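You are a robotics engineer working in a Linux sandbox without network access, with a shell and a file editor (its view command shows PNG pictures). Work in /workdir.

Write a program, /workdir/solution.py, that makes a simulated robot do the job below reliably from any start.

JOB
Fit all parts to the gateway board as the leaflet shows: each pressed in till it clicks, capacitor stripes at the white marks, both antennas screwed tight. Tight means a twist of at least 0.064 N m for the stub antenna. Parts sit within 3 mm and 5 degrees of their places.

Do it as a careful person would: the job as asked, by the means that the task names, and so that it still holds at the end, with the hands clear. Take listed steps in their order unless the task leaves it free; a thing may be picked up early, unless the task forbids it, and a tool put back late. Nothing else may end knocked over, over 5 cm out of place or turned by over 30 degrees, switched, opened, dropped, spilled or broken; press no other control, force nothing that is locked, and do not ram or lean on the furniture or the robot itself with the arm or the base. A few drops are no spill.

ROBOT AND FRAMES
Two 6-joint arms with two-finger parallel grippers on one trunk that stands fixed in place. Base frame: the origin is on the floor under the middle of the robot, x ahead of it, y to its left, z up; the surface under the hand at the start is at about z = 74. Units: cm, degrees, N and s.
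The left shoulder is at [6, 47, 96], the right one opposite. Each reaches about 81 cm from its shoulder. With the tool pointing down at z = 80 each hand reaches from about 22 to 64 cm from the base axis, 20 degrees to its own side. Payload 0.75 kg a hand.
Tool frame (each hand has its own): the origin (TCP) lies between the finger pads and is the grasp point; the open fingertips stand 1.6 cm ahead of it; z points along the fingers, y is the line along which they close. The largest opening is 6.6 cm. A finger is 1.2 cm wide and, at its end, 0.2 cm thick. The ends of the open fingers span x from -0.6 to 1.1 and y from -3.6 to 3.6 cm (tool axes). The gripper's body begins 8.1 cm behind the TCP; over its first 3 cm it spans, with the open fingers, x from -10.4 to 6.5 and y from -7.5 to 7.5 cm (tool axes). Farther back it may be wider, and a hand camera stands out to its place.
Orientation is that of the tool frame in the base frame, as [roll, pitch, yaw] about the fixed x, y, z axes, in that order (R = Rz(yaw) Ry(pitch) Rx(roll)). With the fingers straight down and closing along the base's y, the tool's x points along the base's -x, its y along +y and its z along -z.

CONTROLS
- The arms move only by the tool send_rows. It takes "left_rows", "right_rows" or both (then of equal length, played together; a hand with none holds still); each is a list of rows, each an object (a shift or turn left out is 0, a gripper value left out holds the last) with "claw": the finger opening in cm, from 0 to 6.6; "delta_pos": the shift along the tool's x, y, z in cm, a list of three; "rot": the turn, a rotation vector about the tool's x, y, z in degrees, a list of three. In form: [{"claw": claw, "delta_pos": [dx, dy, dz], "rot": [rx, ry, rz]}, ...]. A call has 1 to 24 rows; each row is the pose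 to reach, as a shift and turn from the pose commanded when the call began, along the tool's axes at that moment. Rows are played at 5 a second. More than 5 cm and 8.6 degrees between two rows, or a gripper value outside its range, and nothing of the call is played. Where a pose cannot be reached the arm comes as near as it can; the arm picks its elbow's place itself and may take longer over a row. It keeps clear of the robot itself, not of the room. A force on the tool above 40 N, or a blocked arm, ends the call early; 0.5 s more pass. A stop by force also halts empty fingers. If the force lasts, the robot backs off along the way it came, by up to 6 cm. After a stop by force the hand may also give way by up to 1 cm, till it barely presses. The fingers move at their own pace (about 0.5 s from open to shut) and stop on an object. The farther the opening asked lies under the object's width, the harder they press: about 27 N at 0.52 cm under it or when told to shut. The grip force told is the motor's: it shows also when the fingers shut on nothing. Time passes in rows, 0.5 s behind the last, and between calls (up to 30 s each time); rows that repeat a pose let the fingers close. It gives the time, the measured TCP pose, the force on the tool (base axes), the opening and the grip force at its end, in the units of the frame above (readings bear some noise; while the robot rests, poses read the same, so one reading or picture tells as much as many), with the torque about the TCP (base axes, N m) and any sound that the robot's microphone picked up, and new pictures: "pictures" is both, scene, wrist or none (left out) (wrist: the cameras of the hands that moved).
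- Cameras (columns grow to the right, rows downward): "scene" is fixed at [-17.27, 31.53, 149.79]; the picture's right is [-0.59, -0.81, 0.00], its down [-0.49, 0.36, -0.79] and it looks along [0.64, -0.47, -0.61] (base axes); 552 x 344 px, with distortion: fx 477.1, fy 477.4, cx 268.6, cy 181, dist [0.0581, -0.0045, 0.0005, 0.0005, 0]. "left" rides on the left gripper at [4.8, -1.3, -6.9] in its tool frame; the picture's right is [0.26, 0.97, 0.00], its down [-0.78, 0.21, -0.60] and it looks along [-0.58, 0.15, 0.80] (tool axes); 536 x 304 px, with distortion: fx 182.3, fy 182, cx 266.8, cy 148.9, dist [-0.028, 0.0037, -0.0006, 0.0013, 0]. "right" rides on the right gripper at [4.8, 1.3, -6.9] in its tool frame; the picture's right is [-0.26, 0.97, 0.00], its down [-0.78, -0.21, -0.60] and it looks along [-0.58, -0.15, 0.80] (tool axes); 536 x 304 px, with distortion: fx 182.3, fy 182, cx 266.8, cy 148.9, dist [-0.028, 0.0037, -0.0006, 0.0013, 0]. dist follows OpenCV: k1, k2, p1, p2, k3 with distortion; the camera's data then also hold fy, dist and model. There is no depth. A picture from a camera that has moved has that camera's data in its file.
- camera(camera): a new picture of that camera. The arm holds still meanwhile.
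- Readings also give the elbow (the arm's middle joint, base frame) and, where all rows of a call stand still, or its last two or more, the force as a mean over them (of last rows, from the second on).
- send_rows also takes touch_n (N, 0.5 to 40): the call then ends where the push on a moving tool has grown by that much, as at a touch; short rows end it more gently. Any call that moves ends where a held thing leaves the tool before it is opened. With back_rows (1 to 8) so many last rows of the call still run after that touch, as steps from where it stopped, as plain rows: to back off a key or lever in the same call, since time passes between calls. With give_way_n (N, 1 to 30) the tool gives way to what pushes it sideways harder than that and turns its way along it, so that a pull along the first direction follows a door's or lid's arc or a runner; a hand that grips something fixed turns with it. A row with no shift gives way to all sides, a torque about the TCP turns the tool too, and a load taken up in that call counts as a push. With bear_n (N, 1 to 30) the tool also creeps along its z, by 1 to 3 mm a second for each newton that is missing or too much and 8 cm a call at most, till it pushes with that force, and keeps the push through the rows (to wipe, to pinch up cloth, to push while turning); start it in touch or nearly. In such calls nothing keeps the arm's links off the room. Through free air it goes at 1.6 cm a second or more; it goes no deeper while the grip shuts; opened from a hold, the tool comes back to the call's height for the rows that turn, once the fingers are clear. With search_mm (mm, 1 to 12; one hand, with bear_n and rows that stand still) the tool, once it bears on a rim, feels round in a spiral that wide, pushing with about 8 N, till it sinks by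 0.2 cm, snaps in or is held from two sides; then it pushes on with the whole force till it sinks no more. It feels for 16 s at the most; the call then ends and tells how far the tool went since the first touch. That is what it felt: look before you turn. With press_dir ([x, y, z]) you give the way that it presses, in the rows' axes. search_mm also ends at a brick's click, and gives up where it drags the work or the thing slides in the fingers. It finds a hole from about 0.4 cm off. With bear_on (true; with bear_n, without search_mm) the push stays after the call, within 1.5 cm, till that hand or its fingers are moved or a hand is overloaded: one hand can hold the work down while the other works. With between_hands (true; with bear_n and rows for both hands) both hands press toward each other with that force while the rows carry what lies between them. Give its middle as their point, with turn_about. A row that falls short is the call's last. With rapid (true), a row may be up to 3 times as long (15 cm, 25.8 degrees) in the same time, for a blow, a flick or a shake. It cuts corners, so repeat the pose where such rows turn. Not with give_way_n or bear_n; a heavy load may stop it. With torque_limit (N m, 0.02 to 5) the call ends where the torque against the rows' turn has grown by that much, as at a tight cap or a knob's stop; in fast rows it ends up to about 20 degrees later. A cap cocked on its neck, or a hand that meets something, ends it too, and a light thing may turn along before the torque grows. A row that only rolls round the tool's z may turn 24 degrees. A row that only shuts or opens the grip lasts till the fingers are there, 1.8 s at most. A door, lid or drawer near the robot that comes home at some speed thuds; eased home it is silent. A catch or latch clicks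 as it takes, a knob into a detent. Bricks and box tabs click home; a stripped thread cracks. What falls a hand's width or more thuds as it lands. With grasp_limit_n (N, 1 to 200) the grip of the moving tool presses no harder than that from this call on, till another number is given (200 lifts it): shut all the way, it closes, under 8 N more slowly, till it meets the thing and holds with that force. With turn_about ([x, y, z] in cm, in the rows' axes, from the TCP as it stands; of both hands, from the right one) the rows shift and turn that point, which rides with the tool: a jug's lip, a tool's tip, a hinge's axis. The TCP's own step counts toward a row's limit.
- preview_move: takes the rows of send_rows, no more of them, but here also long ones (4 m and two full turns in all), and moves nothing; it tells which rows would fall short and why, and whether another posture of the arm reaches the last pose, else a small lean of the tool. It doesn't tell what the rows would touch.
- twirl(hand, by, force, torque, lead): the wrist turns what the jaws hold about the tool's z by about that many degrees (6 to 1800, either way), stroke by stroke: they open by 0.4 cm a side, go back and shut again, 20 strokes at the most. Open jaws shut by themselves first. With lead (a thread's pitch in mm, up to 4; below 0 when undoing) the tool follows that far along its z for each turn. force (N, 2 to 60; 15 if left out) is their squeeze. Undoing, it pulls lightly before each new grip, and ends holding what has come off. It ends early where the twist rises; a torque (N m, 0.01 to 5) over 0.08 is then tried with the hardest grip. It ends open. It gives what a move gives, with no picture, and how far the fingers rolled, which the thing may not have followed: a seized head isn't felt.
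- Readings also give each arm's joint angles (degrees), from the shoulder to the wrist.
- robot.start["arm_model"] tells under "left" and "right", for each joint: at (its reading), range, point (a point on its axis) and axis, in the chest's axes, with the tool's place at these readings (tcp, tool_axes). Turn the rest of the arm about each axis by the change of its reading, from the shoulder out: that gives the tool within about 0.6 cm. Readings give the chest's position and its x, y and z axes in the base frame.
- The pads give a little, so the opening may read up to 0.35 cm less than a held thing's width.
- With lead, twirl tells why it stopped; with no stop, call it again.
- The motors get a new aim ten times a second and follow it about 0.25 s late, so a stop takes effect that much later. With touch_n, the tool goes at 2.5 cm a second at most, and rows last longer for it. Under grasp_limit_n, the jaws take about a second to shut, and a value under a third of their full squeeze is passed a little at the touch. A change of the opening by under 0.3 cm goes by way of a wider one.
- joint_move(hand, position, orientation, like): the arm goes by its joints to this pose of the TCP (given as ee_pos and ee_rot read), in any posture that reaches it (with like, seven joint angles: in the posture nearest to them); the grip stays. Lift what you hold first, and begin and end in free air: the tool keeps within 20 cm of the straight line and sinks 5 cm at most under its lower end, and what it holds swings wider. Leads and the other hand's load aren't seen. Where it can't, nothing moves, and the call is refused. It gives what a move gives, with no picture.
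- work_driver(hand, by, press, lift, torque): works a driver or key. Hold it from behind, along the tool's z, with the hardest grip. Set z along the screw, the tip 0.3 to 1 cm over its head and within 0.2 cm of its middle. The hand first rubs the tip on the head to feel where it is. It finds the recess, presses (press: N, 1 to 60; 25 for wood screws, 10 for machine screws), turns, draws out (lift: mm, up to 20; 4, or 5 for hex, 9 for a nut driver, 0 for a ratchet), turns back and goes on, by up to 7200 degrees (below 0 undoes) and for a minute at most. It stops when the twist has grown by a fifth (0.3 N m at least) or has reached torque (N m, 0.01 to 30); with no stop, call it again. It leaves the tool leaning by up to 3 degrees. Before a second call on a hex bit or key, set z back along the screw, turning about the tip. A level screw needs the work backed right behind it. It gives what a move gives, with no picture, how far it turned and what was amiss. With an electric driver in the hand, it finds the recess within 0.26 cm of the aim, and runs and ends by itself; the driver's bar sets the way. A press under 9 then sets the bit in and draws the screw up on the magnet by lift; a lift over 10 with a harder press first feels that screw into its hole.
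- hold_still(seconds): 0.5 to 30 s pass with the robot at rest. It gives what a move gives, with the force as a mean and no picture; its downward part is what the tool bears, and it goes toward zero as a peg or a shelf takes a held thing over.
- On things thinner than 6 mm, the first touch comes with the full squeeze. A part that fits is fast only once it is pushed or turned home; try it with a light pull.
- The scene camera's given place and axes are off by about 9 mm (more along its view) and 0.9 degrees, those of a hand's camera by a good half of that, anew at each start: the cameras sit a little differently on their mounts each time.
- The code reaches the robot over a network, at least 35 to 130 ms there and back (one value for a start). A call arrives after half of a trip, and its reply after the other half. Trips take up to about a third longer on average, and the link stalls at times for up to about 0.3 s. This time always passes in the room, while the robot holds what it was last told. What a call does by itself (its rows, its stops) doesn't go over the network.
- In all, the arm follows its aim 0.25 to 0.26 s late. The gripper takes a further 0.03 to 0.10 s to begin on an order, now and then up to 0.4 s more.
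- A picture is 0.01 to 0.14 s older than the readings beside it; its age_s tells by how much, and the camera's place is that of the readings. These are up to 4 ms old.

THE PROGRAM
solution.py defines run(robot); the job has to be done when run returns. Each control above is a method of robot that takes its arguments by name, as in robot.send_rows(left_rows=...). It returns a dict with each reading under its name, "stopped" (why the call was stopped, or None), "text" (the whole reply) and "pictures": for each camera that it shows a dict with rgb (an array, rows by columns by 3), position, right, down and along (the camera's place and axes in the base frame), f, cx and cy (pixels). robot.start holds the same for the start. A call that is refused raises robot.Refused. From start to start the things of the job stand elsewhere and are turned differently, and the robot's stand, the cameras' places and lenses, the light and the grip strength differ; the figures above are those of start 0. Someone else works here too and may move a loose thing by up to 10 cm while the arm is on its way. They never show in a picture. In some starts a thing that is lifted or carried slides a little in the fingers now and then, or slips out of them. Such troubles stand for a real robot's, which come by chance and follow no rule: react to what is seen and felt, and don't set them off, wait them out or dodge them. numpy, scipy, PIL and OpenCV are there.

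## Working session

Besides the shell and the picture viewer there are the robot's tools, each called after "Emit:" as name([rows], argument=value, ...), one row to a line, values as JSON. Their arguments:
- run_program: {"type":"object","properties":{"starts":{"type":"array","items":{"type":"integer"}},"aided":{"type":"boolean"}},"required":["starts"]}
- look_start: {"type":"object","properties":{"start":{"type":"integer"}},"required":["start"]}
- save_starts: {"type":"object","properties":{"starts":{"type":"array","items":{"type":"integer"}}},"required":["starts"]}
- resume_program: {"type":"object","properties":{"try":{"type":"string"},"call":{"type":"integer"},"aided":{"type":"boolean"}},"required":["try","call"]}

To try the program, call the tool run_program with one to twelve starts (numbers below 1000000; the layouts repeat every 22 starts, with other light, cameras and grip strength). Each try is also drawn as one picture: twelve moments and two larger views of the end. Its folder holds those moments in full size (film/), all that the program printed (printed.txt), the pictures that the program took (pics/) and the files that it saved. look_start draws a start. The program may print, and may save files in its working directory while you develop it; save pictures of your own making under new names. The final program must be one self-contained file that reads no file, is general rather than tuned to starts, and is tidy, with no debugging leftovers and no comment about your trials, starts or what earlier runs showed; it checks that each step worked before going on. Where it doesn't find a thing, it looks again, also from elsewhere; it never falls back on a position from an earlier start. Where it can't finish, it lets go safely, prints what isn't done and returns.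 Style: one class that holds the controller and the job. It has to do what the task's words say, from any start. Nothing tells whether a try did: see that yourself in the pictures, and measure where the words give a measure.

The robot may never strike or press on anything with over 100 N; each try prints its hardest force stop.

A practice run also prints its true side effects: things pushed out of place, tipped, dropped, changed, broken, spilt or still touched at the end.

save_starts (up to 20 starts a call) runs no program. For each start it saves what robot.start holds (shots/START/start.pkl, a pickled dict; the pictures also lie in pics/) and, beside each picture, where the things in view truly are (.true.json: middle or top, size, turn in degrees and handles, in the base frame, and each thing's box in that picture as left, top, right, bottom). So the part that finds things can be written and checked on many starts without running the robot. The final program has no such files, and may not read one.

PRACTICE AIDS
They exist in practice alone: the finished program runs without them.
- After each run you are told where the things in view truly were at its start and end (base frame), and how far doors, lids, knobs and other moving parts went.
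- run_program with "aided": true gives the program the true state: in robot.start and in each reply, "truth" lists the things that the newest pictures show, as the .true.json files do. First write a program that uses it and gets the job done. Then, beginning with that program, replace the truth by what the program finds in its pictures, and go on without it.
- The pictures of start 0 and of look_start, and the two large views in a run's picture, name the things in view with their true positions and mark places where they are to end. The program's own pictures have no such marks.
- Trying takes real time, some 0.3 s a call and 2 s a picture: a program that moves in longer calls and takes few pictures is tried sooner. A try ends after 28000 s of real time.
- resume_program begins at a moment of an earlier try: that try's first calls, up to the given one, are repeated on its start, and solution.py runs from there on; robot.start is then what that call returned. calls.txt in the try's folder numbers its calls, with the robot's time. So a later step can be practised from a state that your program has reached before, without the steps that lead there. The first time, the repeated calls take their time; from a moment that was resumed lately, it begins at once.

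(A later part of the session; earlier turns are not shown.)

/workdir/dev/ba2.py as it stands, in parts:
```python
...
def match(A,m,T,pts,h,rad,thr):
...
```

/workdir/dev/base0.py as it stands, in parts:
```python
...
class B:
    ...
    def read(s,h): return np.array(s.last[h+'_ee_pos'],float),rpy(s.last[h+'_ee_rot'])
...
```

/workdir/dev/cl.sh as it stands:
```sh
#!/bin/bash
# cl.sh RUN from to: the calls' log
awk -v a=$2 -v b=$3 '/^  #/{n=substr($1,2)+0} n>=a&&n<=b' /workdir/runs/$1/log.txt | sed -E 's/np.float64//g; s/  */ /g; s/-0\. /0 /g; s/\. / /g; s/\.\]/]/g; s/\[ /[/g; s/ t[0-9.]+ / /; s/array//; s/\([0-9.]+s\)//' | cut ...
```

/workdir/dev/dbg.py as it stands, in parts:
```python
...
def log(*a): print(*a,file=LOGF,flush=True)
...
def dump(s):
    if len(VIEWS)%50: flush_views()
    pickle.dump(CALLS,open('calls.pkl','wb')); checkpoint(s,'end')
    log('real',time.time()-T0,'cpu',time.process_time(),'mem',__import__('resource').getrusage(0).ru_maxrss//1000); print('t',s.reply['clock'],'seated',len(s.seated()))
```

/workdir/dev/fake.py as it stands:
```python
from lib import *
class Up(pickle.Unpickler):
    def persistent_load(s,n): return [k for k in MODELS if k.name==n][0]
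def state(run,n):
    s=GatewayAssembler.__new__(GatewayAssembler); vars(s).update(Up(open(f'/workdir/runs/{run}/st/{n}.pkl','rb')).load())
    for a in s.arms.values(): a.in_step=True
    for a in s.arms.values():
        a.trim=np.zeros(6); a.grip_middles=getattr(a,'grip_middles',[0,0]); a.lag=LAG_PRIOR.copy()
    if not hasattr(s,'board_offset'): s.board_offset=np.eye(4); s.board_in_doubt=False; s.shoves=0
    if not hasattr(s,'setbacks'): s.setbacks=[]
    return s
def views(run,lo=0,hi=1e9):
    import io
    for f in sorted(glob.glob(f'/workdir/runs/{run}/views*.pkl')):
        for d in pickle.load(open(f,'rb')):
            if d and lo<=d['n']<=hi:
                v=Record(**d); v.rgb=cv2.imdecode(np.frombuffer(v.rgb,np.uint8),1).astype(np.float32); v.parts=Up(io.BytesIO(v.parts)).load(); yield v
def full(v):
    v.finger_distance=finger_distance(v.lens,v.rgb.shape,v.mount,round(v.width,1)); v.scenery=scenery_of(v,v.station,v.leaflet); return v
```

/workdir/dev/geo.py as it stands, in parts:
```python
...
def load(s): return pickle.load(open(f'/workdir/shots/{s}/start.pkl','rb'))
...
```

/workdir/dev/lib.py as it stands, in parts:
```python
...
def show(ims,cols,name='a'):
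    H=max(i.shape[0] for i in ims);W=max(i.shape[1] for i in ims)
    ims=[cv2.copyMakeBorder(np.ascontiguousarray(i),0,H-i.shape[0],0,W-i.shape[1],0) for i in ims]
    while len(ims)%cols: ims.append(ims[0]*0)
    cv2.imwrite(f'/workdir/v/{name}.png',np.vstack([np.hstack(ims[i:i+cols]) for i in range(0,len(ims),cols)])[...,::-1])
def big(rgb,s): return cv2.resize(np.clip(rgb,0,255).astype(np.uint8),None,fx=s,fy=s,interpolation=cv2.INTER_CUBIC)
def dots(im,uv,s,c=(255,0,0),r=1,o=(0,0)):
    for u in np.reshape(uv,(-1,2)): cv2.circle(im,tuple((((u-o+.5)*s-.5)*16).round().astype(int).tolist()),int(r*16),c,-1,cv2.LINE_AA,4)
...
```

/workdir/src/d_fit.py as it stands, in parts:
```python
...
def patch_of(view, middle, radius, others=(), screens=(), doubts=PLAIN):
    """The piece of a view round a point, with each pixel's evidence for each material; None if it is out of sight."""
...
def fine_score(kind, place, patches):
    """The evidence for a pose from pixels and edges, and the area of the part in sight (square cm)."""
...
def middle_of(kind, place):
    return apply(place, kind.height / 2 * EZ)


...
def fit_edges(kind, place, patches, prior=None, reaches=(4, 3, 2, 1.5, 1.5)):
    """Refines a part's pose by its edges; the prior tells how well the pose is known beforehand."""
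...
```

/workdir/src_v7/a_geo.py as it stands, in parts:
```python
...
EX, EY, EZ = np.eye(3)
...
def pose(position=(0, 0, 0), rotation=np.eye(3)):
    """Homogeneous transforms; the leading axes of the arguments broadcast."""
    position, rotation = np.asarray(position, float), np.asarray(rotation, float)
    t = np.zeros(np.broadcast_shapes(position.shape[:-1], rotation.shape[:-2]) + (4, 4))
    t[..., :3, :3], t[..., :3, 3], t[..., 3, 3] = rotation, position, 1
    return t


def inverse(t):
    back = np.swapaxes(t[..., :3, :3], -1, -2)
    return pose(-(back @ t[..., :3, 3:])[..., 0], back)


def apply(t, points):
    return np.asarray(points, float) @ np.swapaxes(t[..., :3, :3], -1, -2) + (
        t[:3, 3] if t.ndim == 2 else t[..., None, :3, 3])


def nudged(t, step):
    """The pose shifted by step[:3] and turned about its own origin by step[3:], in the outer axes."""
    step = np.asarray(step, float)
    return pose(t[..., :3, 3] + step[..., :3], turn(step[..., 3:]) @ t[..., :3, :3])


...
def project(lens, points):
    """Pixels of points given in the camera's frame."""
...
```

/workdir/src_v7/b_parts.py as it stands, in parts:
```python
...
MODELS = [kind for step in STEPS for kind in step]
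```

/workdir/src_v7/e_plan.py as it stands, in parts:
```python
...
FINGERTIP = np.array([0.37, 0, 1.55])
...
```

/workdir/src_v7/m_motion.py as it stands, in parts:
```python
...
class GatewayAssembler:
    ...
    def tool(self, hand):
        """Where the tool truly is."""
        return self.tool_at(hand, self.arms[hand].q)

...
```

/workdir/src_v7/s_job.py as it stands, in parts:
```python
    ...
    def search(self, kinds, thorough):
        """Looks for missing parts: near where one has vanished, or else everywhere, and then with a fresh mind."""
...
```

```bash
cd /workdir; dev/cl.sh 030_start54 255 290 170; echo; dev/cl.sh 030_start54 326 440 200 | grep -v "look_from\|travel/\|/travel" | cut -c1-200
```

```text
 #255 creep/line_up r [-16.34 -5.41 -0.8 ] z [-0.6 0.05 -0.8 ] F [-2 -1 2] w 3.25 0.1 
 #256 rest/grip r [-16.31 -5.31 -0.81] z [-0.6 0.05 -0.8 ] F [0 -1 0] w 1.82 29.9 
 #257 lift/pick r* [-18.11 -5.2 0.48] rv [68.9 63.3 66.7] F [8 4 -6] w 1.82 30.0 
REFIT 1 [0.16 0 0.17 0 19.53 0 ] False
 #258 travel/go_over r* [-12.69 -3.26 5.28] rv [39 15.6 -51.6] F [8 3 -3] w 1.82 30.2 
 #259 travel/go_over r* [-5.63 -4.12 2.06] rv [0.2 0.1 180 ] F [1 1 4] w 1.82 30.7 
REFIT 1 [0 0 0 0 0 -0] False
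 #260 creep/sight_socket r* [-5.62 -4.13 1.25] rv [-0.1 -0.1 -179.9] F [-3 0 3] w 1.82 29.9 
REFIT 1 [0 0 0 0 0 0] False
SIGHT_SOCKET seat [-5.6 -4.22 0.19] fix [-0.03 -0.02 -0.01] part-seat [-0.02 0.09 1.06 -0.07 0.05 0.09] 
 #261 creep/line_up r* [-5.38 -4.2 1.18] rv [-0.6 0.4 179.8] F [0 1 -1] w 1.82 30.1 
 #262 creep/line_up r* [-5.49 -4.22 1.17] rv [-0.3 0.4 180 ] F [-2 -2 -2] w 1.82 29.9 
 #263 dip/touch_down r* [-5.84 -4.31 0.39] rv [-1.3 -0.9 -179.9] F [-9 -1 2] w 1.82 29.4 
 #264 bear/feel_in r* [-5.8 -4.36 0.16] rv [-1 -1 -179.9] F [3 1 5] w 1.82 30.0 
 #265 bear/feel_in r* [-5.74 -4.27 0.1 ] rv [0.7 0.1 179.8] F [2 0 13] w 1.82 30.0 
FEEL_IN blue fuse True off [-0.14 -0.05 -0.09 -0.07 0.48 -0.2 ] depth 0.65 
 #266 creep/press_home r* [-5.68 -4.31 0.24] rv [1.2 0.4 179.9] F [-4 -1 -3] w 1.82 30.0 
 #267 bear/press_home r* [-5.71 -4.3 0.13] rv [1.7 -0.1 179.4] F [3 1 10] w 1.82 29.9 
 #268 bear/press_home r* [-5.71 -4.26 0.08] rv [2.2 -0.9 178.8] F [2 0 17] w 1.82 29.9 
 #269 bear/press_home r* [-5.71 -4.26 0.06] rv [2.9 -0.9 178.1] F [2 1 19] w 1.82 29.8 
 #270 bear/press_home r* [-5.7 -4.29 0.01] rv [3.2 -1.2 177.8] F [1 0 24] w 1.82 29.7 
 #271 bear/press_home r* [-5.74 -4.27 -0.04] rv [3.7 -1.4 177.5] F [-3 0 28] w 1.83 30.7 
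 #272 bear/press_home r* [-5.79 -4.26 -0.14] rv [3.9 -1.9 177 ] F [4 1 31] w 1.82 30.1 
 #273 bear/press_home r* [-5.78 -4.21 0.01] rv [4 -2.4 176.7] F [2 0 10] w 1.82 29.3 
PRESS_HOME blue fuse False off [-0.18 0 -0.18 1.53 2.61 -3.23] 
 #274 rest/stands_in r* [-5.77 -4.2 0.07] rv [4 -2.5 176.7] F [4 1 -2] w 1.82 30.2 
REFIT 1 [0 0 0 0 0 -0] False
STANDS_IN True 
 #275 let_go/insert r [-5.73 -5.62 2.43] z [-0.01 0.53 -0.85] F [2 0 -2] w 3.24 0.0 
 #276 lift/let_go r [-5.48 -5.6 5.94] z [0 0.53 -0.85] F [0 0 -6] w 3.24 0.1 
 #277 rest/press_top r [-5.48 -5.67 5.98] z [-0.01 0.52 -0.85] F [2 0 -2] w 0.01 25.5 
 #278 travel/go_over r [-4.93 -4.34 5.8 ] z [0 0 -1] F [1 0 4] w 0.01 25.4 
 #279 creep/press_top r [-5.25 -4.18 4.9 ] z [-0.01 0.01 -1 ] F [2 2 3] w 0.01 25.0 
 #280 creep/line_up r [-4.79 -4.08 4.88] z [0 0 -1] F [-10 -4 1] w 0.01 24.9 
 #281 dip/touch_down r [-5.04 -4.19 3.71] z [-0.02 0 -1 ] F [-2 -2 3] w 0.01 24.9 
 #282 bear/press_top r [-5.64 -4.44 2.8 ] z [-0.04 -0.01 -1 ] F [0 2 3] w 0.01 24.6 
 #283 lift/press_top r [-5.56 -4.45 6.24] z [-0.04 -0.01 -1 ] F [-1 0 -6] w 0.01 25.3 
 #284 rest/press_top r [-5.54 -4.44 6.27] z [-0.04 -0.01 -1 ] F [2 1 0] w 6.62 0.0 
PRESS_TOP ('blue fuse', False, []) 
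CHECKPOINT 284 red fuse [64.7 -42.6 74.2] up[0 1 0.05] m0.52 cpu 43
 #285 travel/look_from r [11.39 -17.23 1.29] z [0.21 0 -0.98] F [-14 -2 3] w 6.62 0.0 
 #286 travel/look_from r [10.29 -17.72 8.29] z [0.19 0.06 -0.98] F [-15 0 -0] w 6.62 0.0 
 #287 travel/look_from r [11.59 -17.7 1.35] z [0.18 0.11 -0.98] F [-15 -1 3] w 6.62 0.0 
PERCEIVE red fuse [64.7 -42.6 74.2] up[0 1 0.05] m1.43 ex 
 #288 travel/look_from r [12.19 -18.14 1.34] z [0 0.21 -0.98] F [-16 0 3] w 6.62 0.1 
PERCEIVE red fuse [64.7 -42.6 74.2] up[0 1 0.06] m1.28 ex 
CHECKPOINT 288 red fuse [64.7 -42.6 74.2] up[0 1 0.06] m1.28 ex cpu 45
PLAN red fuse [64.7 -42.6 74.2] up[0 1 0.06] m1.28 ex -> right None slant 13>13 w1.85+1.4 tip[0 0 1.4] y[-1 0 0] camup 0.2>0.2 
 #289 travel/go_over r [11.57 -17.31 1.24] z [0.21 -0.06 -0.98] F [-7 0 2] w 6.62 0.1 
 #290 rest/grip r [11.55 -17.32 1.25] z [0.21 -0.06 -0.98] F [-10 -1 -0] w 3.19 0.0 

PERCEIVE capacitor [60.1 -53.4 76.4] up[0 0 1] m1.03 ex 
CHECKPOINT 326 capacitor [34.9 -42 75 ] up[-0.6 0.8 0 ] m0.58 cpu 51
PERCEIVE capacitor [34.9 -42.1 75 ] up[-0.54 0.84 0 ] m0.86 ex 
PERCEIVE capacitor [34.9 -42.1 75 ] up[-0.53 0.85 0 ] m0.89 ex 
PERCEIVE purple radio card [43.4 -2.4 74.6] up[-1 0 -0.01] m1.13 
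PERCEIVE 
SEARCH (False,) 
PERCEIVE 
PERCEIVE blue fuse [46.9 -27.7 78.1] up[0.26 0.58 -0.77] m0.39 lean 
SEARCH (False,) 
CHECKPOINT 343 blue fuse [46.9 -27.7 78.1] up[0.26 0.58 -0.77] m0.39 lean cpu 60
PERCEIVE blue fuse [46.9 -28.1 77.6] up[0 0.02 -1 ] m0.99 ex lean 
CHECKPOINT 346 blue fuse [46.9 -28.1 77.6] up[0 0.02 -1 ] m0.99 ex lean cpu 61
PLAN_SNATCH blue fuse [46.9 -28.1 77.6] up[0 0.02 -1 ] m0.99 ex lean right cost 7.1 slant 37 y[0 -1 -0.05] w0.5 o1.3 
 #348 rest/grip r [-4.71 -3.36 4.25] z [-0.55 0.24 -0.8 ] F [-10 -2 -0] w 1.32 0.0 
 #349 creep/grip r [-4.51 -3.28 2.87] z [-0.55 0.24 -0.8 ] F [-14 -4 4] w 1.31 0.0 
 #350 creep/grip r [-4.39 -3.31 2.32] z [-0.55 0.24 -0.8 ] F [-6 -3 7] w 1.31 0.0 
 #351 creep/grip r [-4.38 -3.32 2.31] z [-0.55 0.25 -0.8 ] F [-9 -3 11] w 1.32 0.0 
 #352 creep/grip r [-4.37 -3.31 2.3 ] z [-0.55 0.25 -0.8 ] F [-12 -4 14] w 1.32 0.2 
 #353 creep/line_up r [-4.38 -3.32 2.32] z [-0.56 0.25 -0.79] F [-3 -1 4] w 1.31 0.1 
 #354 creep/line_up r [-4.38 -3.32 2.32] z [-0.56 0.25 -0.79] F [1 -2 2] w 1.31 0.1 
 #355 creep/line_up r [-4.58 -3.34 2.3 ] z [-0.57 0.25 -0.78] F [-8 -3 7] w 1.28 0.0 
 #356 rest/grip r [-4.7 -3.43 2.23] z [-0.57 0.25 -0.78] F [1 0 1] w 0.3 33.2 
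 #357 rest/let_go r [-4.7 -3.26 2.22] z [-0.57 0.25 -0.78] F [3 1 2] w 1.26 0.0 
 #358 lift/let_go r [-4.82 -3.31 5.59] z [-0.57 0.25 -0.78] F [8 3 -5] w 1.32 0.1 
TROUBLE the blue fuse is not gripped as it should be
LOCATE_BOARD [0 0 0 0 0 0] 
CHECKPOINT 360 blue fuse [47.1 -28 77.6] up[0 0.03 -1 ] m0.99 lean cpu 61
PERCEIVE 
PERCEIVE 5-way plug [54.7 -9.8 76.6] up[-0.51 0.41 0.75] m0.19 lean 
PERCEIVE blue fuse [46.8 -28.1 77.4] up[0.02 0.06 -1 ] m0.63 ex lean 
SEARCH (False,) 
CHECKPOINT 413 blue fuse [46.8 -28.1 77.4] up[0.02 0.06 -1 ] m0.63 ex lean cpu 85
PLAN blue fuse [46.8 -28.1 77.4] up[0.02 0.06 -1 ] m0.63 ex lean NONE 
PLAN_SNATCH blue fuse [46.8 -28.1 77.4] up[0.02 0.06 -1 ] m0.63 ex lean right cost 7.9 slant 36 y[0.67 -0.73 0.07] w0.5 o2.4 
 #416 rest/grip r [-5.86 -3.54 4.31] z [-0.17 0.56 -0.81] F [-4 0 0] w 2.47 0.0 
 #417 creep/grip r [-5.68 -3.4 3.12] z [-0.18 0.56 -0.81] F [-10 -2 5] w 2.44 0.1 
 #418 creep/line_up r [-5.69 -3.42 3.13] z [-0.18 0.56 -0.81] F [-1 0 0] w 2.48 0.2 
 #419 creep/line_up r [-5.9 -3.49 3.12] z [-0.19 0.56 -0.81] F [-4 0 0] w 2.48 0.0 
 #420 creep/grip r [-5.57 -3.3 2.58] z [-0.18 0.57 -0.8 ] F [-5 -2 12] w 2.47 0.1 
 #421 creep/grip r [-5.57 -3.28 2.54] z [-0.17 0.57 -0.8 ] F [-7 -2 15] w 2.44 0.0 
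 #422 creep/grip r [-5.56 -3.26 2.51] z [-0.18 0.57 -0.8 ] F [-4 -3 20] w 2.47 0.1 
 #423 creep/line_up r [-5.58 -3.26 2.53] z [-0.18 0.57 -0.8 ] F [2 0 5] w 2.46 0.1 
 #424 creep/line_up r [-5.58 -3.26 2.54] z [-0.18 0.57 -0.8 ] F [1 1 5] w 2.46 0.0 
 #425 creep/line_up r [-5.62 -3.29 2.54] z [-0.18 0.57 -0.8 ] F [-3 1 4] w 2.46 0.1 
 #426 rest/grip r [-5.73 -3.37 2.46] z [-0.18 0.56 -0.81] F [0 0 3] w 0.32 33.5 
 #427 lift/pick r* [-6.32 -3.17 4.17] rv [-88.5 -155.5 -9.8] F [9 3 -8] w 0.32 33.0 
REFIT 1 [-0.06 0 -0.02 2.4 -0.07 3.13] False
REFIT 1 [0 0 0 0 0 0] False
 #430 creep/lay_down r* [-17.2 -5.4 -0.59] rv [-138.9 79.4 38.9] F [-6 -2 4] w 0.32 33.2 
 #431 rest/let_go r [-17.14 -5.42 0.22] z [0 0 -1] F [3 3 -3] w 1.81 0.1 
 #432 lift/let_go r [-17.11 -5.42 3.73] z [0 0 -1] F [-1 -1 -6] w 1.81 0.1 
TROUBLE the board cannot be made out
CHECKPOINT 438 blue fuse [35.2 -30.1 74.2] up[0 1 0.05] m0.63 cpu 87
PERCEIVE antenna [38.6 -35 74.8] up[1 0 0.05] m0.75; antenna [38 -30 76.4] up[0.32 0.58 0.75] m0.52 lean; 5-way plug [51.5 -40.8 76.5] up[0.15 -0.58 0.8 ] m0.80 lean; 5-way plug [56 -41.7 75.8] up[0.2
```

```bash
cd /workdir/dev; cat t121.py; cat t85.py; grep -n "fuse" ../src/b_parts.py; sed -n '/^def fuse/,/^def [a-eg-z]/p' ../src/b_parts.py; grep -n '"F1"' -A2 ../src/b_parts.py | head; ./cl.sh 030_start54 221 254 220 | grep -v "^ #"
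```

```text
from fake import *
import sys
ims=[]
for spec in sys.argv[1:]:
    run,ns=spec.split(':'); ns=[int(x) for x in ns.split(',')]
    for v in views(run,min(ns),max(ns)):
        if v.n in ns:
            im=big(np.clip(255*(v.rgb[0:230,110:450]/255)**0.6,0,255),2); cv2.putText(im,f'{v.n} {v.tag[:30]}',(4,16),0,.55,(255,255,0),2); ims.append(im)
show(ims,2)
# held-part tiles: t85.py RUN:lo-hi ...  (model drawn in red)
from fake import *
import sys
T=[]
for a in sys.argv[1:]:
    run,r=a.split(':'); lo,hi=map(int,r.split('-'))
    V=list(views(run,lo,hi+40))
    for v,nx in zip(V,V[1:]):
        h=[p for p in v.parts if p.state=='held']
        if not h or v.n>hi: continue
        p=([p for p in nx.parts if p.state=='held'] or h)[0]; L=inverse(v.mount)@p.in_hand; c=project(v.lens,middle_of(p.kind,L)).astype(int); o=np.maximum(c-55,0)
        t=big(v.rgb[o[1]:o[1]+110,o[0]:o[0]+110],2)
        for b in p.kind.bulk: wire(t,v.lens,L,b,2,o=o)
        cv2.putText(t,'%d'%v.n,(1,11),0,.42,(255,255,0),1); T.append(t)
show(T[:12],6)
123:def fuse(colour, socket):
126:    return model(colour + " fuse", [socket], colour, pieces, [block(1.85, 0.5, (0.65, 1.9)), block(1.44, 0.08, (0, 0.65))], 2, [(0, 1, 0.055)], (0, 0, 0.2))
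168:          shield_can("long can", "SH3", 2.5, 4.9)], [heat_sink()], [fuse("red", "F1"), fuse("blue", "F2")],
def fuse(colour, socket):
    pieces = [block(1.78, 0.38, (0.65, 1.72), colour), block(1.88, 0.48, (1.72, 1.88), colour)]
    pieces += [block(x, 0.06, (0, 0.65), "pale") for x in ((-0.72, -0.2), (0.2, 0.72))]
    return model(colour + " fuse", [socket], colour, pieces, [block(1.85, 0.5, (0.65, 1.9)), block(1.44, 0.08, (0, 0.65))], 2, [(0, 1, 0.055)], (0, 0, 0.2))


def terminal_plug(ways, socket):
168:          shield_can("long can", "SH3", 2.5, 4.9)], [heat_sink()], [fuse("red", "F1"), fuse("blue", "F2")],
169-         [terminal_plug(3, "J1"), terminal_plug(4, "J2"), terminal_plug(5, "J3")], [relay()], [capacitor()],
170-         [radio_card("orange", "M1", 0.5), radio_card("purple", "M2", -0.5)], [antenna()])
CHECKPOINT 222 blue fuse [67.9 -17.8 74.2] up[0 1 0.06] m0.72 cpu 37
PERCEIVE blue fuse [67.9 -17.8 74.3] up[0 1 0.05] m1.39 ex 
PERCEIVE blue fuse [67.9 -17.8 74.2] up[0 1 0.05] m1.42 ex 
CHECKPOINT 228 blue fuse [67.9 -17.8 74.2] up[0 1 0.05] m1.42 ex cpu 40
PLAN blue fuse [67.9 -17.8 74.2] up[0 1 0.05] m1.42 ex NONE 
PLAN_SNATCH blue fuse [67.9 -17.8 74.2] up[0 1 0.05] m1.42 ex right cost 13.4 slant 35 y[0.08 0.04 -1 ] w1.2 o2.8 
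REFIT 1 [0.04 0 0.01 -0.01 0.01 0 ] False
REFIT 1 [0 0 0 0 0 0] False
CHECKPOINT 243 blue fuse [35.2 -30.3 74.2] up[0 1 0.05] m1.42 cpu 40
PERCEIVE blue fuse [35.5 -30.4 74.2] up[0 1 0.06] m1.38 ex 
CHECKPOINT 246 blue fuse [35.5 -30.4 74.2] up[0 1 0.06] m1.38 ex cpu 41
PLAN blue fuse [35.5 -30.4 74.2] up[0 1 0.06] m1.38 ex -> right F2 slant 37>50 w1.85+1.4 tip[0 0.12 1.27] y[-1 0 0] camup -0.6>0.8 
```

```bash
cd /workdir/dev; cat > t130.py <<'E'
# tiles round the fingertips, with held model: t130.py RUN:n,n ... 
from fake import *
import sys
T=[]; S=3; R=55
for a in sys.argv[1:]:
    run,r=a.split(':'); ns=list(map(int,r.split(',')))
    V=list(views(run,min(ns),max(ns)+60))
    for v,nx in zip(V,V[1:]+V[-1:]):
        if v.n not in ns: continue
        h=[p for p in v.parts if p.state=='held']
        c=project(v.lens,apply(inverse(v.mount),FINGERTIP+(0.7 if h else 2)*EZ)).astype(int); o=np.maximum(c-R,0)
        t=big(255*(v.rgb[o[1]:o[1]+2*R,o[0]:o[0]+2*R]/255)**.7,S)
        if h:
            p=([p for p in nx.parts if p.state=='held'] or h)[0]; L=inverse(v.mount)@p.in_hand
            for b in p.kind.bulk: dots(t,project(v.lens,apply(L,b.vertices)),S,(255,0,0),1.2,o)
        cv2.putText(t,'%s %d %s'%(run[9:],v.n,v.tag[:22]),(1,11),0,.42,(255,255,0),1); T.append(t)
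show(T[:12],4)
E
python t130.py 030_start54:257,259,260,274,278,347,415,427
```

```text
(no output)
```

View /workdir/v/a.png

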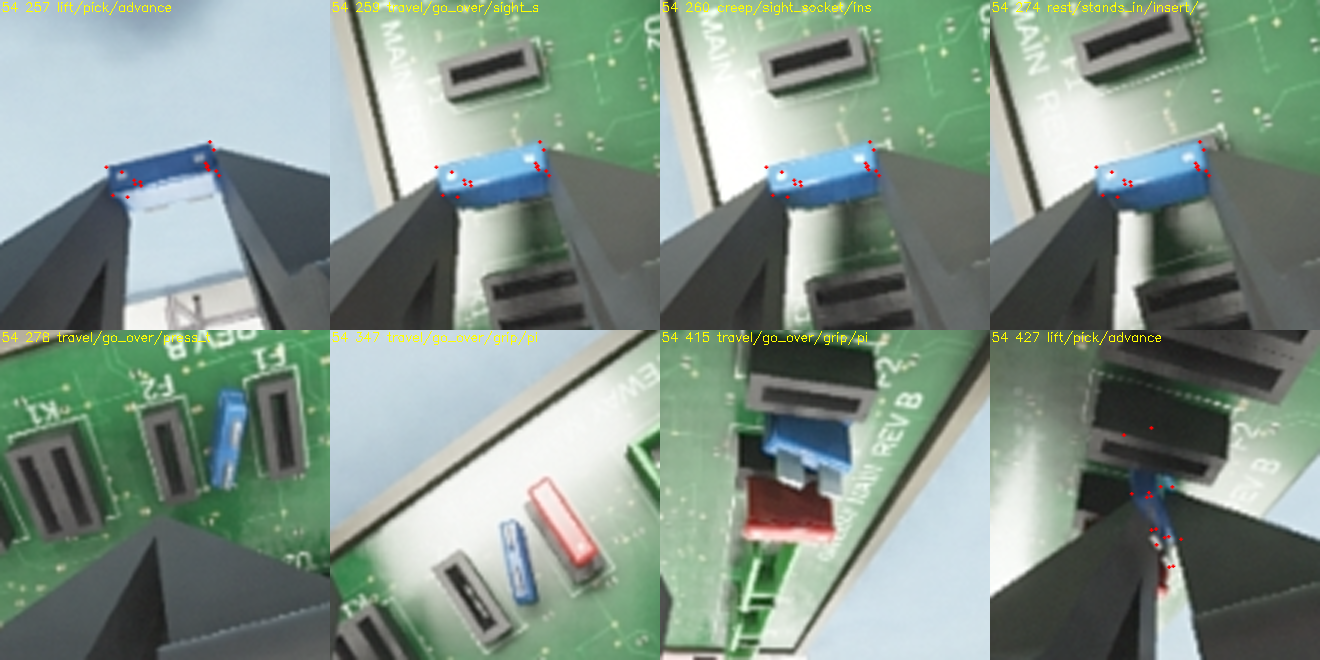

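```bash
cd /workdir/dev; for a in "33 335 395" "49 180 222" "45 275 300"; do set -- $a; echo == $1; ./cl.sh 030_start$1 $2 $3 190 | grep "^PLAN\|^REFIT\|^FEEL\|^PRESS\|^STANDS\|^DRAW\|lift/pick\|stands_in\|draw_back\|creep/sight"| cut -c1-170; done; grep -h -B1 "^REFIT" ../runs/030_start*/log.txt ../runs/028_start*/log.txt | head -0
```

```text
== 33
 #336 lift/pick r* [7.16 -32.49 1.12] rv [4.4 120.9 128.3] F [14 6 -7] w 1.8 31.4 
REFIT 1 [0.16 0 0.04 0 10.08 0 ] False
REFIT 1 [0 0 0 0 0 0] False
 #338 creep/sight_socket r* [-5.47 -1.57 1.39] rv [-0.7 0.5 179.8] F [-2 -1 4] w 1.8 31.5 
REFIT 1 [0 0 0 0 0 -0] False
FEEL_IN red fuse False off [-0.07 0.12 0.47 0.08 1.2 -1.2 ] depth 0.65 
 #348 rest/draw_back r* [-5.65 -1.4 1.3 ] rv [1.8 -0.3 179.1] F [-3 -2 -1] w 1.8 31.7 
DRAW_BACK False 
FEEL_IN red fuse True off [-0.12 -0.25 -0.15 -0.75 0.86 -0.26] depth 0.65 
PRESS_HOME red fuse False off [-0.16 -0.29 -0.62 -0.05 2.02 -1.21] 
 #362 rest/stands_in r* [-5.73 -1.95 -0.37] rv [3.1 0.6 179 ] F [-5 -3 -0] w 1.8 31.4 
REFIT 1 [0 0 0 0 0 -0] False
STANDS_IN False 
 #365 rest/draw_back r* [-5.2 -1.8 1.13] rv [0.9 -0.3 178.8] F [-3 -2 -1] w 1.8 31.4 
DRAW_BACK False 
FEEL_IN red fuse False off [-0.18 -0.11 -0.32 0.65 1.02 0.11] depth 0.65 
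 #375 rest/draw_back r* [-5.28 -1.6 1.13] rv [-0.5 -1.8 179.7] F [5 3 -2] w 1.8 31.3 
DRAW_BACK False 
FEEL_IN red fuse True off [-0.18 0.07 -0.31 2.21 1.18 -0.96] depth 0.65 
PRESS_HOME red fuse False off [-0.13 0.07 -0.27 2.65 2.56 -2.61] 
 #391 rest/stands_in r* [-5.7 -1.57 0 ] rv [4.1 -3.7 177.5] F [0 -1 -2] w 1.8 31.5 
REFIT 1 [0 0 0 0 0 0] False
STANDS_IN True 
== 49
PLAN blue fuse [42.1 -28 74.4] up[0.14 0.71 0.69] m0.66 ex lean -> right F2 slant 10>40 w1.85+1.4 tip[0 0 1.15] y[-1 0 0] camup -0.1>0.6 
 #189 lift/pick r* [-11.84 6.91 0.11] rv [44.7 23.6 73.2] F [8 4 -6] w 1.75 26.0 
REFIT 1 [-0.02 0 -0.01 0 0.28 0 ] False
REFIT 1 [0 0 0 0 0 -0] False
 #191 creep/sight_socket r* [-5.46 -4.12 1.28] rv [0.4 -0.2 0.1] F [-6 -2 4] w 1.75 25.5 
REFIT 1 [0 0 0 0 0 -0] False
FEEL_IN blue fuse True off [-0.09 -0.11 0.1 0.04 0.3 0.25] depth 0.65 
PRESS_HOME blue fuse False off [-0.1 -0.49 -0.02 -1.88 0.3 3.03] 
 #203 rest/stands_in r* [-5.64 -4.7 0.31] rv [-2.1 0.5 3 ] F [-6 -3 1] w 1.75 26.2 
REFIT 1 [0 0 0 0 0 -0] False
STANDS_IN False 
 #206 rest/draw_back r* [-5.33 -4.53 1.25] rv [-1.9 -0.2 2.9] F [-7 -4 1] w 1.75 26.0 
DRAW_BACK False 
FEEL_IN blue fuse True off [-0.08 0.01 0.09 -0.83 0.89 0.01] depth 0.65 
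PRESS_HOME blue fuse False off [0 -0.27 -0.01 -2.65 1.16 2.23] 
 #219 rest/stands_in r* [-5.61 -4.49 0.21] rv [-2.7 1.3 2.2] F [-4 -2 2] w 1.75 25.8 
REFIT 1 [0 0 0 0 0 0] False
STANDS_IN True 
== 45
 #279 lift/pick r* [-11.21 -7.88 0.43] rv [80.5 -38.8 -40.6] F [4 0 -10] w 1.81 33.0 
REFIT 1 [0 0 0 0 0.08 0 ] False
REFIT 1 [0 0 0 0 0 0] False
 #282 creep/sight_socket r* [-5.48 -4.18 1.33] rv [-0.1 0.2 0.2] F [-9 -6 4] w 1.81 32.9 
REFIT 1 [0 0 0 0 0 0] False
FEEL_IN blue fuse True off [-0.06 -0.06 0.25 -0.42 0.52 1 ] depth 0.65 
PRESS_HOME blue fuse False off [-0.04 -0.04 0.15 -1.73 -0.39 2.27] 
 #297 rest/stands_in r* [-5.62 -4.26 0.37] rv [-1.8 -0.5 2.2] F [3 4 -1] w 1.81 32.8 
REFIT 1 [0 0 0 0 0 -0] False
STANDS_IN True 
```

```bash
cd /workdir/dev; python t130.py 030_start33:336,338,362,391 030_start49:189,191,203,219 030_start45:279,282,297 030_start33:395
```

```text
(no output)
```

View /workdir/v/a.png

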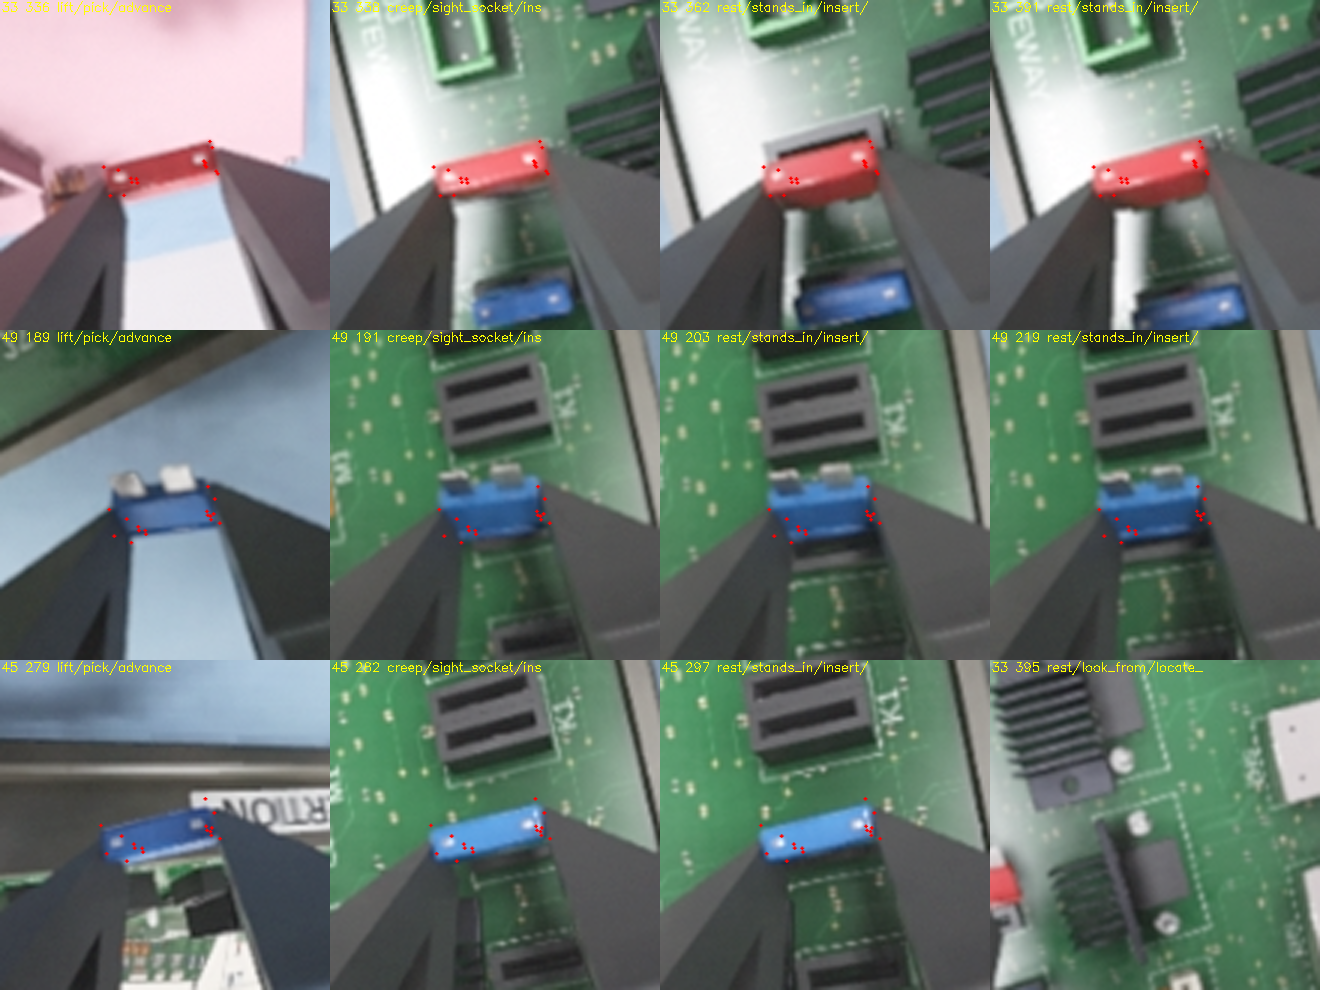

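```bash
cd /workdir/dev; cat > t131.py <<'E'
import re,glob
print('--- stands_in true')
lean=[]
for f in sorted(glob.glob('/workdir/runs/0[23][0678]_start*/log.txt')):
    run=f.split('/')[3]
    if run[:3] not in('026','027','028','030'): continue
    L=open(f).read().split('\n'); n=0
    for i,l in enumerate(L):
        m=re.match(r'  #(\d+)',l)
        if m: n=int(m[1])
        if l.startswith('STANDS_IN True'):
            ph=[x for x in L[i-6:i] if x.startswith('PRESS_HOME')][-1]; fi=[x for x in L[i-22:i] if x.startswith('FEEL_IN')][-1]; pt=[x for x in L[i:i+60] if x.startswith('PRESS_TOP')]
            print(run[1:3],run[9:],n,re.sub(' +',' ',ph[11:].split('(')[0]),'in z',fi.split('[')[1].split()[2],'=>',pt[0].split(',')[1] if pt else None)
        if l.startswith('PLAN ') and ' lean ->' in l and ' None ' not in l:
            nxt=[x for x in L[i:i+80] if x.startswith(('PRESS_HOME','TROUBLE','FEEL_IN'))][:2]
            lean.append(f"{run[1:3]}.{run[9:]}:{n} {l[5:].split(' [')[0]} {re.search(r' m(\S+)',l)[1]} {'ok' if all(' True' in x for x in nxt) else 'BAD'}")
print(len(lean),'; '.join(sorted(lean,key=lambda s:s.split()[-2])))
E
python t131.py 2>&1 || (sed -i "s/{re.search(r' m(\\\\S+)',l)\[1\]}/{l.split('] m')[1].split()[0]}/" t131.py; python t131.py); sed -n '/^def sits_still/,/^def [a-z]/p;/^def fine_score/,/^def [a-z]/p;/^def belies/,/^def [a-z]/p' ../src/d_fit.py
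```

```text
--- stands_in true
26 1 792 orange radio card False off [ 0.01 -0.04 0.08 -0.74 -0.71 -0.18]  in z 0.23 =>  np.False_
26 1 909 orange radio card False off [-0.02 -0.06 -0.16 -1.05 0.12 0.03]  in z 0.34 =>  np.False_
26 1 1158 antenna False off [ 0.09 0.01 0.37 -0.41 0.34 0.04]  in z 0.38 => None
26 10 506 relay False off [ 0.01 0.03 -0.35 0.12 0.24 -0.61]  in z 0.52 =>  np.False_
26 11 901 antenna False off [ 0.03 0.07 0.41 -0.94 0.26 -0.21]  in z 0.36 => None
26 4 127 small can False off [ 0.03 0.01 -0.11 0.94 0.17 -0.84]  in z 0.27 =>  True
27 13 103 long can False off [ 0.04 -0.05 -0.1 0.12 0.28 1.34]  in z 0.26 =>  True
27 16 93 long can False off [ 0.02 -0.08 -0.09 0.08 0.35 -0.34]  in z 0.05 =>  True
27 16 386 small can False off [ 0.1 -0.19 0.24 3.54 2.08 -2.14]  in z 0.25 =>  np.True_
27 16 753 4-way plug False off [-0.07 0.06 -0.15 3.07 -4.95 -1.72]  in z -0.1 =>  np.False_
27 18 309 red fuse False off [-0.12 0.21 -0.28 -0.84 0.29 2.46]  in z 0.16 =>  np.False_
28 23 77 small can False off [-0.07 -0.06 -0.11 -0. -0.26 0.01]  in z -0.04 =>  True
28 23 912 orange radio card False off [-0.01 0.05 0.35 -0.34 -1.3 -0.25]  in z 0.36 =>  False
28 23 1034 purple radio card False off [-0.1 -0.03 0.31 -0.03 -1.35 -1.59]  in z 0.31 =>  False
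28 23 1091 orange radio card False off [-0.02 0.11 0.32 -1.2 -1.72 0.61]  in z 0.35 =>  False
28 23 1179 purple radio card False off [-0.21 -0.02 0.08 0.6 1.04 -0.66]  in z 0.07 =>  False
28 23 1269 purple radio card False off [-0.11 0.01 0.11 0.43 0.95 -0.44]  in z 0.12 =>  False
28 23 1340 orange radio card False off [-0.08 -0.03 -0.1 0.84 1.23 -0.78]  in z -0.08 =>  False
28 23 1433 orange radio card False off [-0.15 -0.04 0.03 0.46 1.93 -0.53]  in z 0.07 =>  False
28 23 1482 purple radio card False off [-0.09 -0.13 -0.51 0.04 0.76 -0.23]  in z -0.31 =>  False
28 23 1544 orange radio card False off [-0.17 -0.13 -0.19 0.51 0.73 -0.62]  in z 0.11 =>  False
28 27 251 heat sink False off [-0.14 -0.06 0.16 -0.07 -0.55 0.69]  in z 0.29 =>  False
28 30 206 blue fuse False off [-0.22 0.12 -0.21 3.56 1.47 -3.89]  in z -0.17 =>  False
28 31 132 medium can False off [ 0.01 0.03 -0.12 0.2 -0.09 0.14]  in z 0.24 =>  True
28 41 104 long can False off [-0. 0.01 -0.32 0.58 -0.83 -0.89]  in z 0.28 =>  False
28 41 933 purple radio card False off [-0. -0.12 -0.13 -0.05 0.37 -0.54]  in z 0.23 =>  False
28 41 1121 orange radio card False off [ 0.05 0.04 0.11 -0.42 -0.96 1.32]  in z 0.34 =>  False
30 33 391 red fuse False off [-0.13 0.07 -0.27 2.65 2.56 -2.61]  in z -0.31 =>  False
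30 33 706 relay False off [ 0.05 0.06 0.36 1.45 0.63 -2.18]  in z 0.5 =>  True
30 35 81 small can False off [ 0.15 -0.13 0.32 1.45 -0.25 -0.7 ]  in z 0.29 =>  True
30 38 142 long can False off [-0.12 0.11 0.22 1.05 0.56 -1.61]  in z 0.22 =>  True
30 39 115 medium can False off [-0.03 -0.04 -0.17 -0.01 0.03 0.39]  in z -0.06 =>  True
30 45 200 heat sink False off [-0.01 0. -0.09 0.13 -0.14 0.24]  in z 0.26 =>  np.True_
30 45 297 blue fuse False off [-0.04 -0.04 0.15 -1.73 -0.39 2.27]  in z 0.25 =>  True
30 49 219 blue fuse False off [-0. -0.27 -0.01 -2.65 1.16 2.23]  in z 0.09 =>  False
30 54 115 long can False off [-0.29 -0.11 -0.04 0.08 0.43 0.13]  in z 0.32 =>  True
30 54 151 medium can False off [-0.07 0.11 0.11 1.33 2.09 -2.01]  in z 0.25 =>  True
30 54 274 blue fuse False off [-0.18 0. -0.18 1.53 2.61 -3.23]  in z -0.09 =>  False
49 28.27:267 heat sink 0.50 ok; 28.30:634 capacitor 0.56 ok; 30.37:1129 heat sink 0.66 ok; 30.49:183 blue fuse 0.66 BAD; 26.7:677 antenna 0.73 ok; 28.34:680 antenna 0.73 BAD; 30.37:1104 heat sink 0.83 ok; 30.45:685 capacitor 0.84 ok; 28.41:213 heat sink 0.88 ok; 30.49:512 capacitor 0.88 BAD; 30.40:126 heat sink 0.91 ok; 28.23:648 capacitor 0.92 BAD; 26.1:568 capacitor 0.93 ok; 30.63:165 heat sink 0.95 ok; 26.8:440 capacitor 0.96 ok; 30.49:251 blue fuse 0.96 ok; 27.18:119 heat sink 0.97 ok; 27.18:237 red fuse 0.97 BAD; 28.23:1443 purple radio card 0.99 BAD; 30.37:1085 heat sink 1.00 BAD; 30.63:342 relay 1.02 BAD; 30.36:598 capacitor 1.04 ok; 30.38:1475 heat sink 1.04 BAD; 28.26:400 relay 1.08 ok; 26.1:340 relay 1.09 ok; 30.45:531 relay 1.09 ok; 28.41:457 relay 1.11 BAD; 27.16:771 4-way plug 1.15 BAD; 28.34:353 4-way plug 1.20 ok; 30.45:133 small can 1.21 ok; 30.38:740 orange radio card 1.22 ok; 28.41:949 orange radio card 1.23 BAD; 28.30:393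 3-way plug 1.25 BAD; 28.41:159 long can 1.25 ok; 28.41:432 5-way plug 1.27 ok; 30.63:588 orange radio card 1.27 ok; 28.22:645 orange radio card 1.28 ok; 27.3:288 5-way plug 1.29 ok; 28.23:53 small can 1.30 BAD; 30.63:269 5-way plug 1.30 ok; 27.11:359 5-way plug 1.33 ok; 27.1:53 small can 1.34 ok; 30.38:401 4-way plug 1.35 ok; 26.1:46 small can 1.37 ok; 30.25:68 small can 1.37 ok; 26.3:44 small can 1.44 ok; 27.3:49 small can 1.46 BAD; 26.7:102 medium can edium BAD; 26.7:106 medium can edium ok
def fine_score(kind, place, patches):
    """The evidence for a pose from pixels and edges, and the area of the part in sight (square cm)."""
    score = most = 0
    for patch in patches:
        picture = drawn(kind, place, patch)
        edges = find_edges(kind, place, patch, 1.5)
        score += 0.06 * (edges.weights * (edges.strength * np.exp(-edges.errors ** 2) - 0.3)).sum()
        score += np.take_along_axis(patch.evidence, picture[..., None], 2).sum() / patch.scale ** 2
        most += ((picture >= 0) & (picture != MATERIALS.index("mirror")) & patch.free).sum() / patch.scale ** 2
    return score, most


def middle_of(kind, place):
def belies(kind, place, patch, proof=0.3):
    """Whether a patch shows neither the colours nor the edges of a part at this pose; glare can wash out the colours."""
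    score, most = fine_score(kind, place, [patch])
    if most < 0.4 * kind.area or score > -0.15 * most:
        return False
    place = fit_edges(kind, place, [patch], np.diag(1 / np.square([0.12, 0.12, 0.08, 1, 1, 2])), reaches=(3, 2))
    score, most = fine_score(kind, place, [patch])
    return score < (proof - 2 * edge_support(kind, place, [patch])) * most


def sits_still(part, before, now):
def sits_still(part, before, now):
    """Whether a held part shows the same edges, at the same pixels, in two views of its hand's camera."""
    def slopes(view):
        soft = cv2.GaussianBlur(np.log(view.rgb + 12), (0, 0), 0.8)
        both = np.dstack([cv2.Sobel(soft, cv2.CV_32F, 1 - k, k) for k in (0, 1)])[mask]
        return both / np.sqrt(np.square(both).sum(1, keepdims=True) + 0.09)

    mask = covered_by(before, [Record(kind=part.kind, place=before.tool @ part.in_hand)], 0.08) & (before.finger_distance > 1.5)
    a, b = slopes(before), slopes(now)
    return (a * b).sum() >= 0.56 * np.sqrt((a * a).sum() * (b * b).sum())


# Per round of the search: blur, shift and turn of the trials, trials for each pose, poses kept.
SEARCH_ROUNDS = ((0.3, 0.45, 5, 3, 40), (0.3, 0.22, 8, 8, 20), (0.3, 0.13, 6, 12, 10), (0.12, 0.1, 4, 20, 6),
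                 (0.06, 0.06, 2.5, 25, 3))


def distinct(kind, places):
```

```bash
cd /workdir/dev; cat > t132.py <<'E'
# collect slid events with their views
from fake import *
import re
EV=[]
for f in sorted(glob.glob('/workdir/runs/0[23][078]_start*/log.txt')):
    run=f.split('/')[3]
    if run[:3] not in('027','028','030'): continue
    L=open(f).read().split('\n'); n=0; ev=[]; who=''
    for i,l in enumerate(L):
        m=re.match(r'  #(\d+) t\S+ (\S+)',l)
        if m: n=int(m[1]); who=m[2]
        if l.startswith(('PLAN ','PLAN_SNATCH')): plan=l
        if l.startswith('REFIT') and 'SNATCH' not in plan and 'capacitor' not in plan and ' None ' not in plan:
            d=np.array(l.split('[')[1].split(']')[0].split(),float)
            if (np.abs(d[3:]).max()>5 or np.abs(d[:3]).max()>.2) and 'stands' not in who:
                nxt=[x for x in L[i:i+60] if x.startswith(('PRESS_HOME','TROUBLE','FEEL_IN'))][:2]
                ev.append((n,who,d,'ok' if all(' True' in x for x in nxt) else 'TROUBLE' if nxt[0].startswith('TR') else 'BAD',' lean' in plan))
    if not ev: continue
    V=[]
    for g in sorted(glob.glob(f'/workdir/runs/{run}/views*.pkl')):
        V+=[d for d in pickle.load(open(g,'rb')) if d and any(e[0]-6<=d['n']<=e[0]+40 for e in ev)]
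    import io
    for n,who,d,out,lean in ev:
        held=lambda v:[p for p in Up(io.BytesIO(v['parts'])).load() if p.state=='held']
        i=[k for k,v in enumerate(V) if v['n']==n][0]; p=held(V[i])[0]; M=pose(p.kind.height/2*EZ)
        a=i
        while 'pick' not in V[a]['tag'] and a>0: a-=1
        vs=[{k:x for k,x in v.items() if k not in('parts','truth')} for v in V[a:a+3] if held(v)]
        EV.append(dict(run=run,n=n,kind=p.kind.name,before=p.in_hand,after=nudged(p.in_hand@M,d)@inverse(M),views=vs,out=out,lean=lean,d=d,at=i-a))
pickle.dump(EV,open('slid.pkl','wb')); print(len(EV))
E
time python t132.py; cat > t133.py <<'E'
from fake import *
EV=pickle.load(open('slid.pkl','rb'))
def mk(d):
    v=Record(**d); v.rgb=cv2.imdecode(np.frombuffer(v.rgb,np.uint8),1).astype(np.float32); return full(v)
for e in EV:
    K=[k for k in MODELS if k.name==e['kind']][0]; row=[]
    for d in e['views']:
        v=mk(d); axes=np.kron(np.eye(2),v.tool[:3,:3]); patches=[patch_of(v,middle_of(K,v.tool@e['before']),3.6,doubts=["green"])]
        r=[]
        for H,sh,sw in ((e['before'],.06,.5),(e['after'],.06,.5)):
            prior=axes@np.diag(1/np.square([sh,0.07,sh,0.2,sw,0.2]))@axes.T
            r.append(fine_score(K,fit_edges(K,v.tool@H,patches,prior),patches))
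        row.append('%5.2f %5.2f'%(r[0][0]/r[0][1],r[1][0]/max(r[0][1],r[1][1])))
    print(f"{e['run'][1:3]}.{e['run'][9:]:2s}:{e['n']:4d} {e['kind'][:11]:11s} at{e['at']} {e['d'][4]:4.0f} {np.linalg.norm(e['d'][:3]):.2f} {e['out']:7s}{'L' if e['lean'] else ' '} area {r[1][1]/r[0][1]:.2f}|",' | '.join(row))
E
python t133.py
```

```text
31
27.14: 331 red fuse    at0   12 0.22 BAD      area 0.73|  0.41  0.76 |  0.49  0.43 |  0.55  0.50
27.16: 512 red fuse    at0   12 0.15 BAD      area 0.71|  0.51  0.92 |  0.64  0.33 |  0.53  0.37
27.16: 711 4-way plug  at0    6 0.56 BAD      area 1.17| -0.01  1.02 | -0.06  0.28 |  0.05  0.29
27.16: 780 4-way plug  at0   19 0.45 TROUBLEL area 1.22|  0.05  0.49 |  0.86  1.10
27.18: 223 blue fuse   at0   12 0.07 ok       area 0.73|  0.06  0.84 |  0.97  0.83 |  0.93  0.82
27.18: 245 red fuse    at0   21 0.55 BAD    L area 0.57|  0.30  0.61 |  0.27 -0.08 |  0.28 -0.08
27.18: 247 red fuse    at1   -0 0.46 BAD    L area 0.85|  1.02 -0.57 | -0.17  0.82 | -0.16  0.81
27.18: 277 red fuse    at6   -9 0.27 BAD    L area 1.50| -0.68  0.40 |  0.97  0.04 |  0.97  0.08
27.18: 294 red fuse    at0   12 0.10 BAD      area 0.74|  0.65  0.98 |  0.76  0.86 |  0.76  0.78
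27.3 : 455 4-way plug  at0   18 0.31 TROUBLE  area 0.96|  1.04  1.34
28.22: 881 antenna     at0   -6 0.33 BAD      area 0.80|  0.45  0.79 |  0.71  0.96 |  0.65  0.99
28.23:1150 purple radi at2    5 0.32 BAD      area 0.95|  0.75  0.52 |  0.43  0.61 |  0.43  0.69
28.23:1311 orange radi at2    5 0.40 BAD      area 0.93|  0.93  0.62 |  0.65  0.86 |  0.63  0.89
28.23:1454 purple radi at0  -12 0.35 BAD    L area 1.13| -0.46  0.74 | -0.39  0.75 | -0.40  0.74
28.23:1525 orange radi at2    5 0.35 BAD      area 0.94|  0.93  0.61 |  0.66  0.88 |  0.65  0.93
28.24: 262 blue fuse   at0    3 0.26 ok       area 0.78| -0.16  0.87 |  0.13  0.62 |  0.10  0.61
28.27: 274 heat sink   at1  -25 0.27 ok     L area 0.89|  0.62  0.80 |  0.33  0.61 |  0.36  0.60
28.28: 199 blue fuse   at0    4 0.32 ok       area 0.84|  1.02  1.33 |  1.17  0.84 |  1.15  0.83
28.30: 175 blue fuse   at2   15 0.28 BAD      area 0.67|  0.38  0.39 |  0.51  0.71 |  0.39  0.67
28.31: 479 relay       at1    7 0.47 BAD      area 1.03|  1.19  0.63 |  0.84  1.15 |  0.75  1.18
28.34: 101 long can    at0    3 0.33 ok       area 0.96|  0.60  0.88 |  0.15  0.22 |  0.14  0.17
28.41: 883 purple radi at2   -9 0.42 TROUBLE  area 0.96|  0.02  0.17 |  0.18  0.40 |  1.02  1.30
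30.33: 336 red fuse    at0   10 0.16 BAD      area 0.75|  0.60  0.95 |  0.68  0.69 |  0.66  0.67
30.36: 334 blue fuse   at2    9 0.17 ok       area 0.78|  0.96  0.86 |  0.53  0.66 |  0.48  0.80
30.36: 687 orange radi at0  -15 0.78 TROUBLE  area 1.17|  0.87  1.14 |  1.16  0.83
30.37: 360 blue fuse   at0    8 0.37 ok       area 0.88| -0.45  0.93 |  0.16  0.92 |  0.28  1.01
30.40: 135 heat sink   at0    2 0.32 ok     L area 0.97|  0.90  0.98 |  0.71  0.78 |  0.73  0.79
30.45: 987 antenna     at0   -6 0.24 BAD      area 0.88|  0.59  0.86 |  0.71  0.85 |  0.65  0.80
30.49:  93 long can    at2  -55 1.75 ok       area 8.20|  0.73  0.78 |  1.31  0.66 |  0.28  0.69
30.54: 257 blue fuse   at0   20 0.23 BAD      area 0.61|  0.30  0.60 |  0.92  0.65 |  0.88  0.64
30.63: 251 red fuse    at0   10 0.08 ok       area 0.75|  0.18  0.64 |  0.80  0.70 |  1.01  0.87
real	0m4.512s
user	0m1.570s
sys	0m0.482s
```

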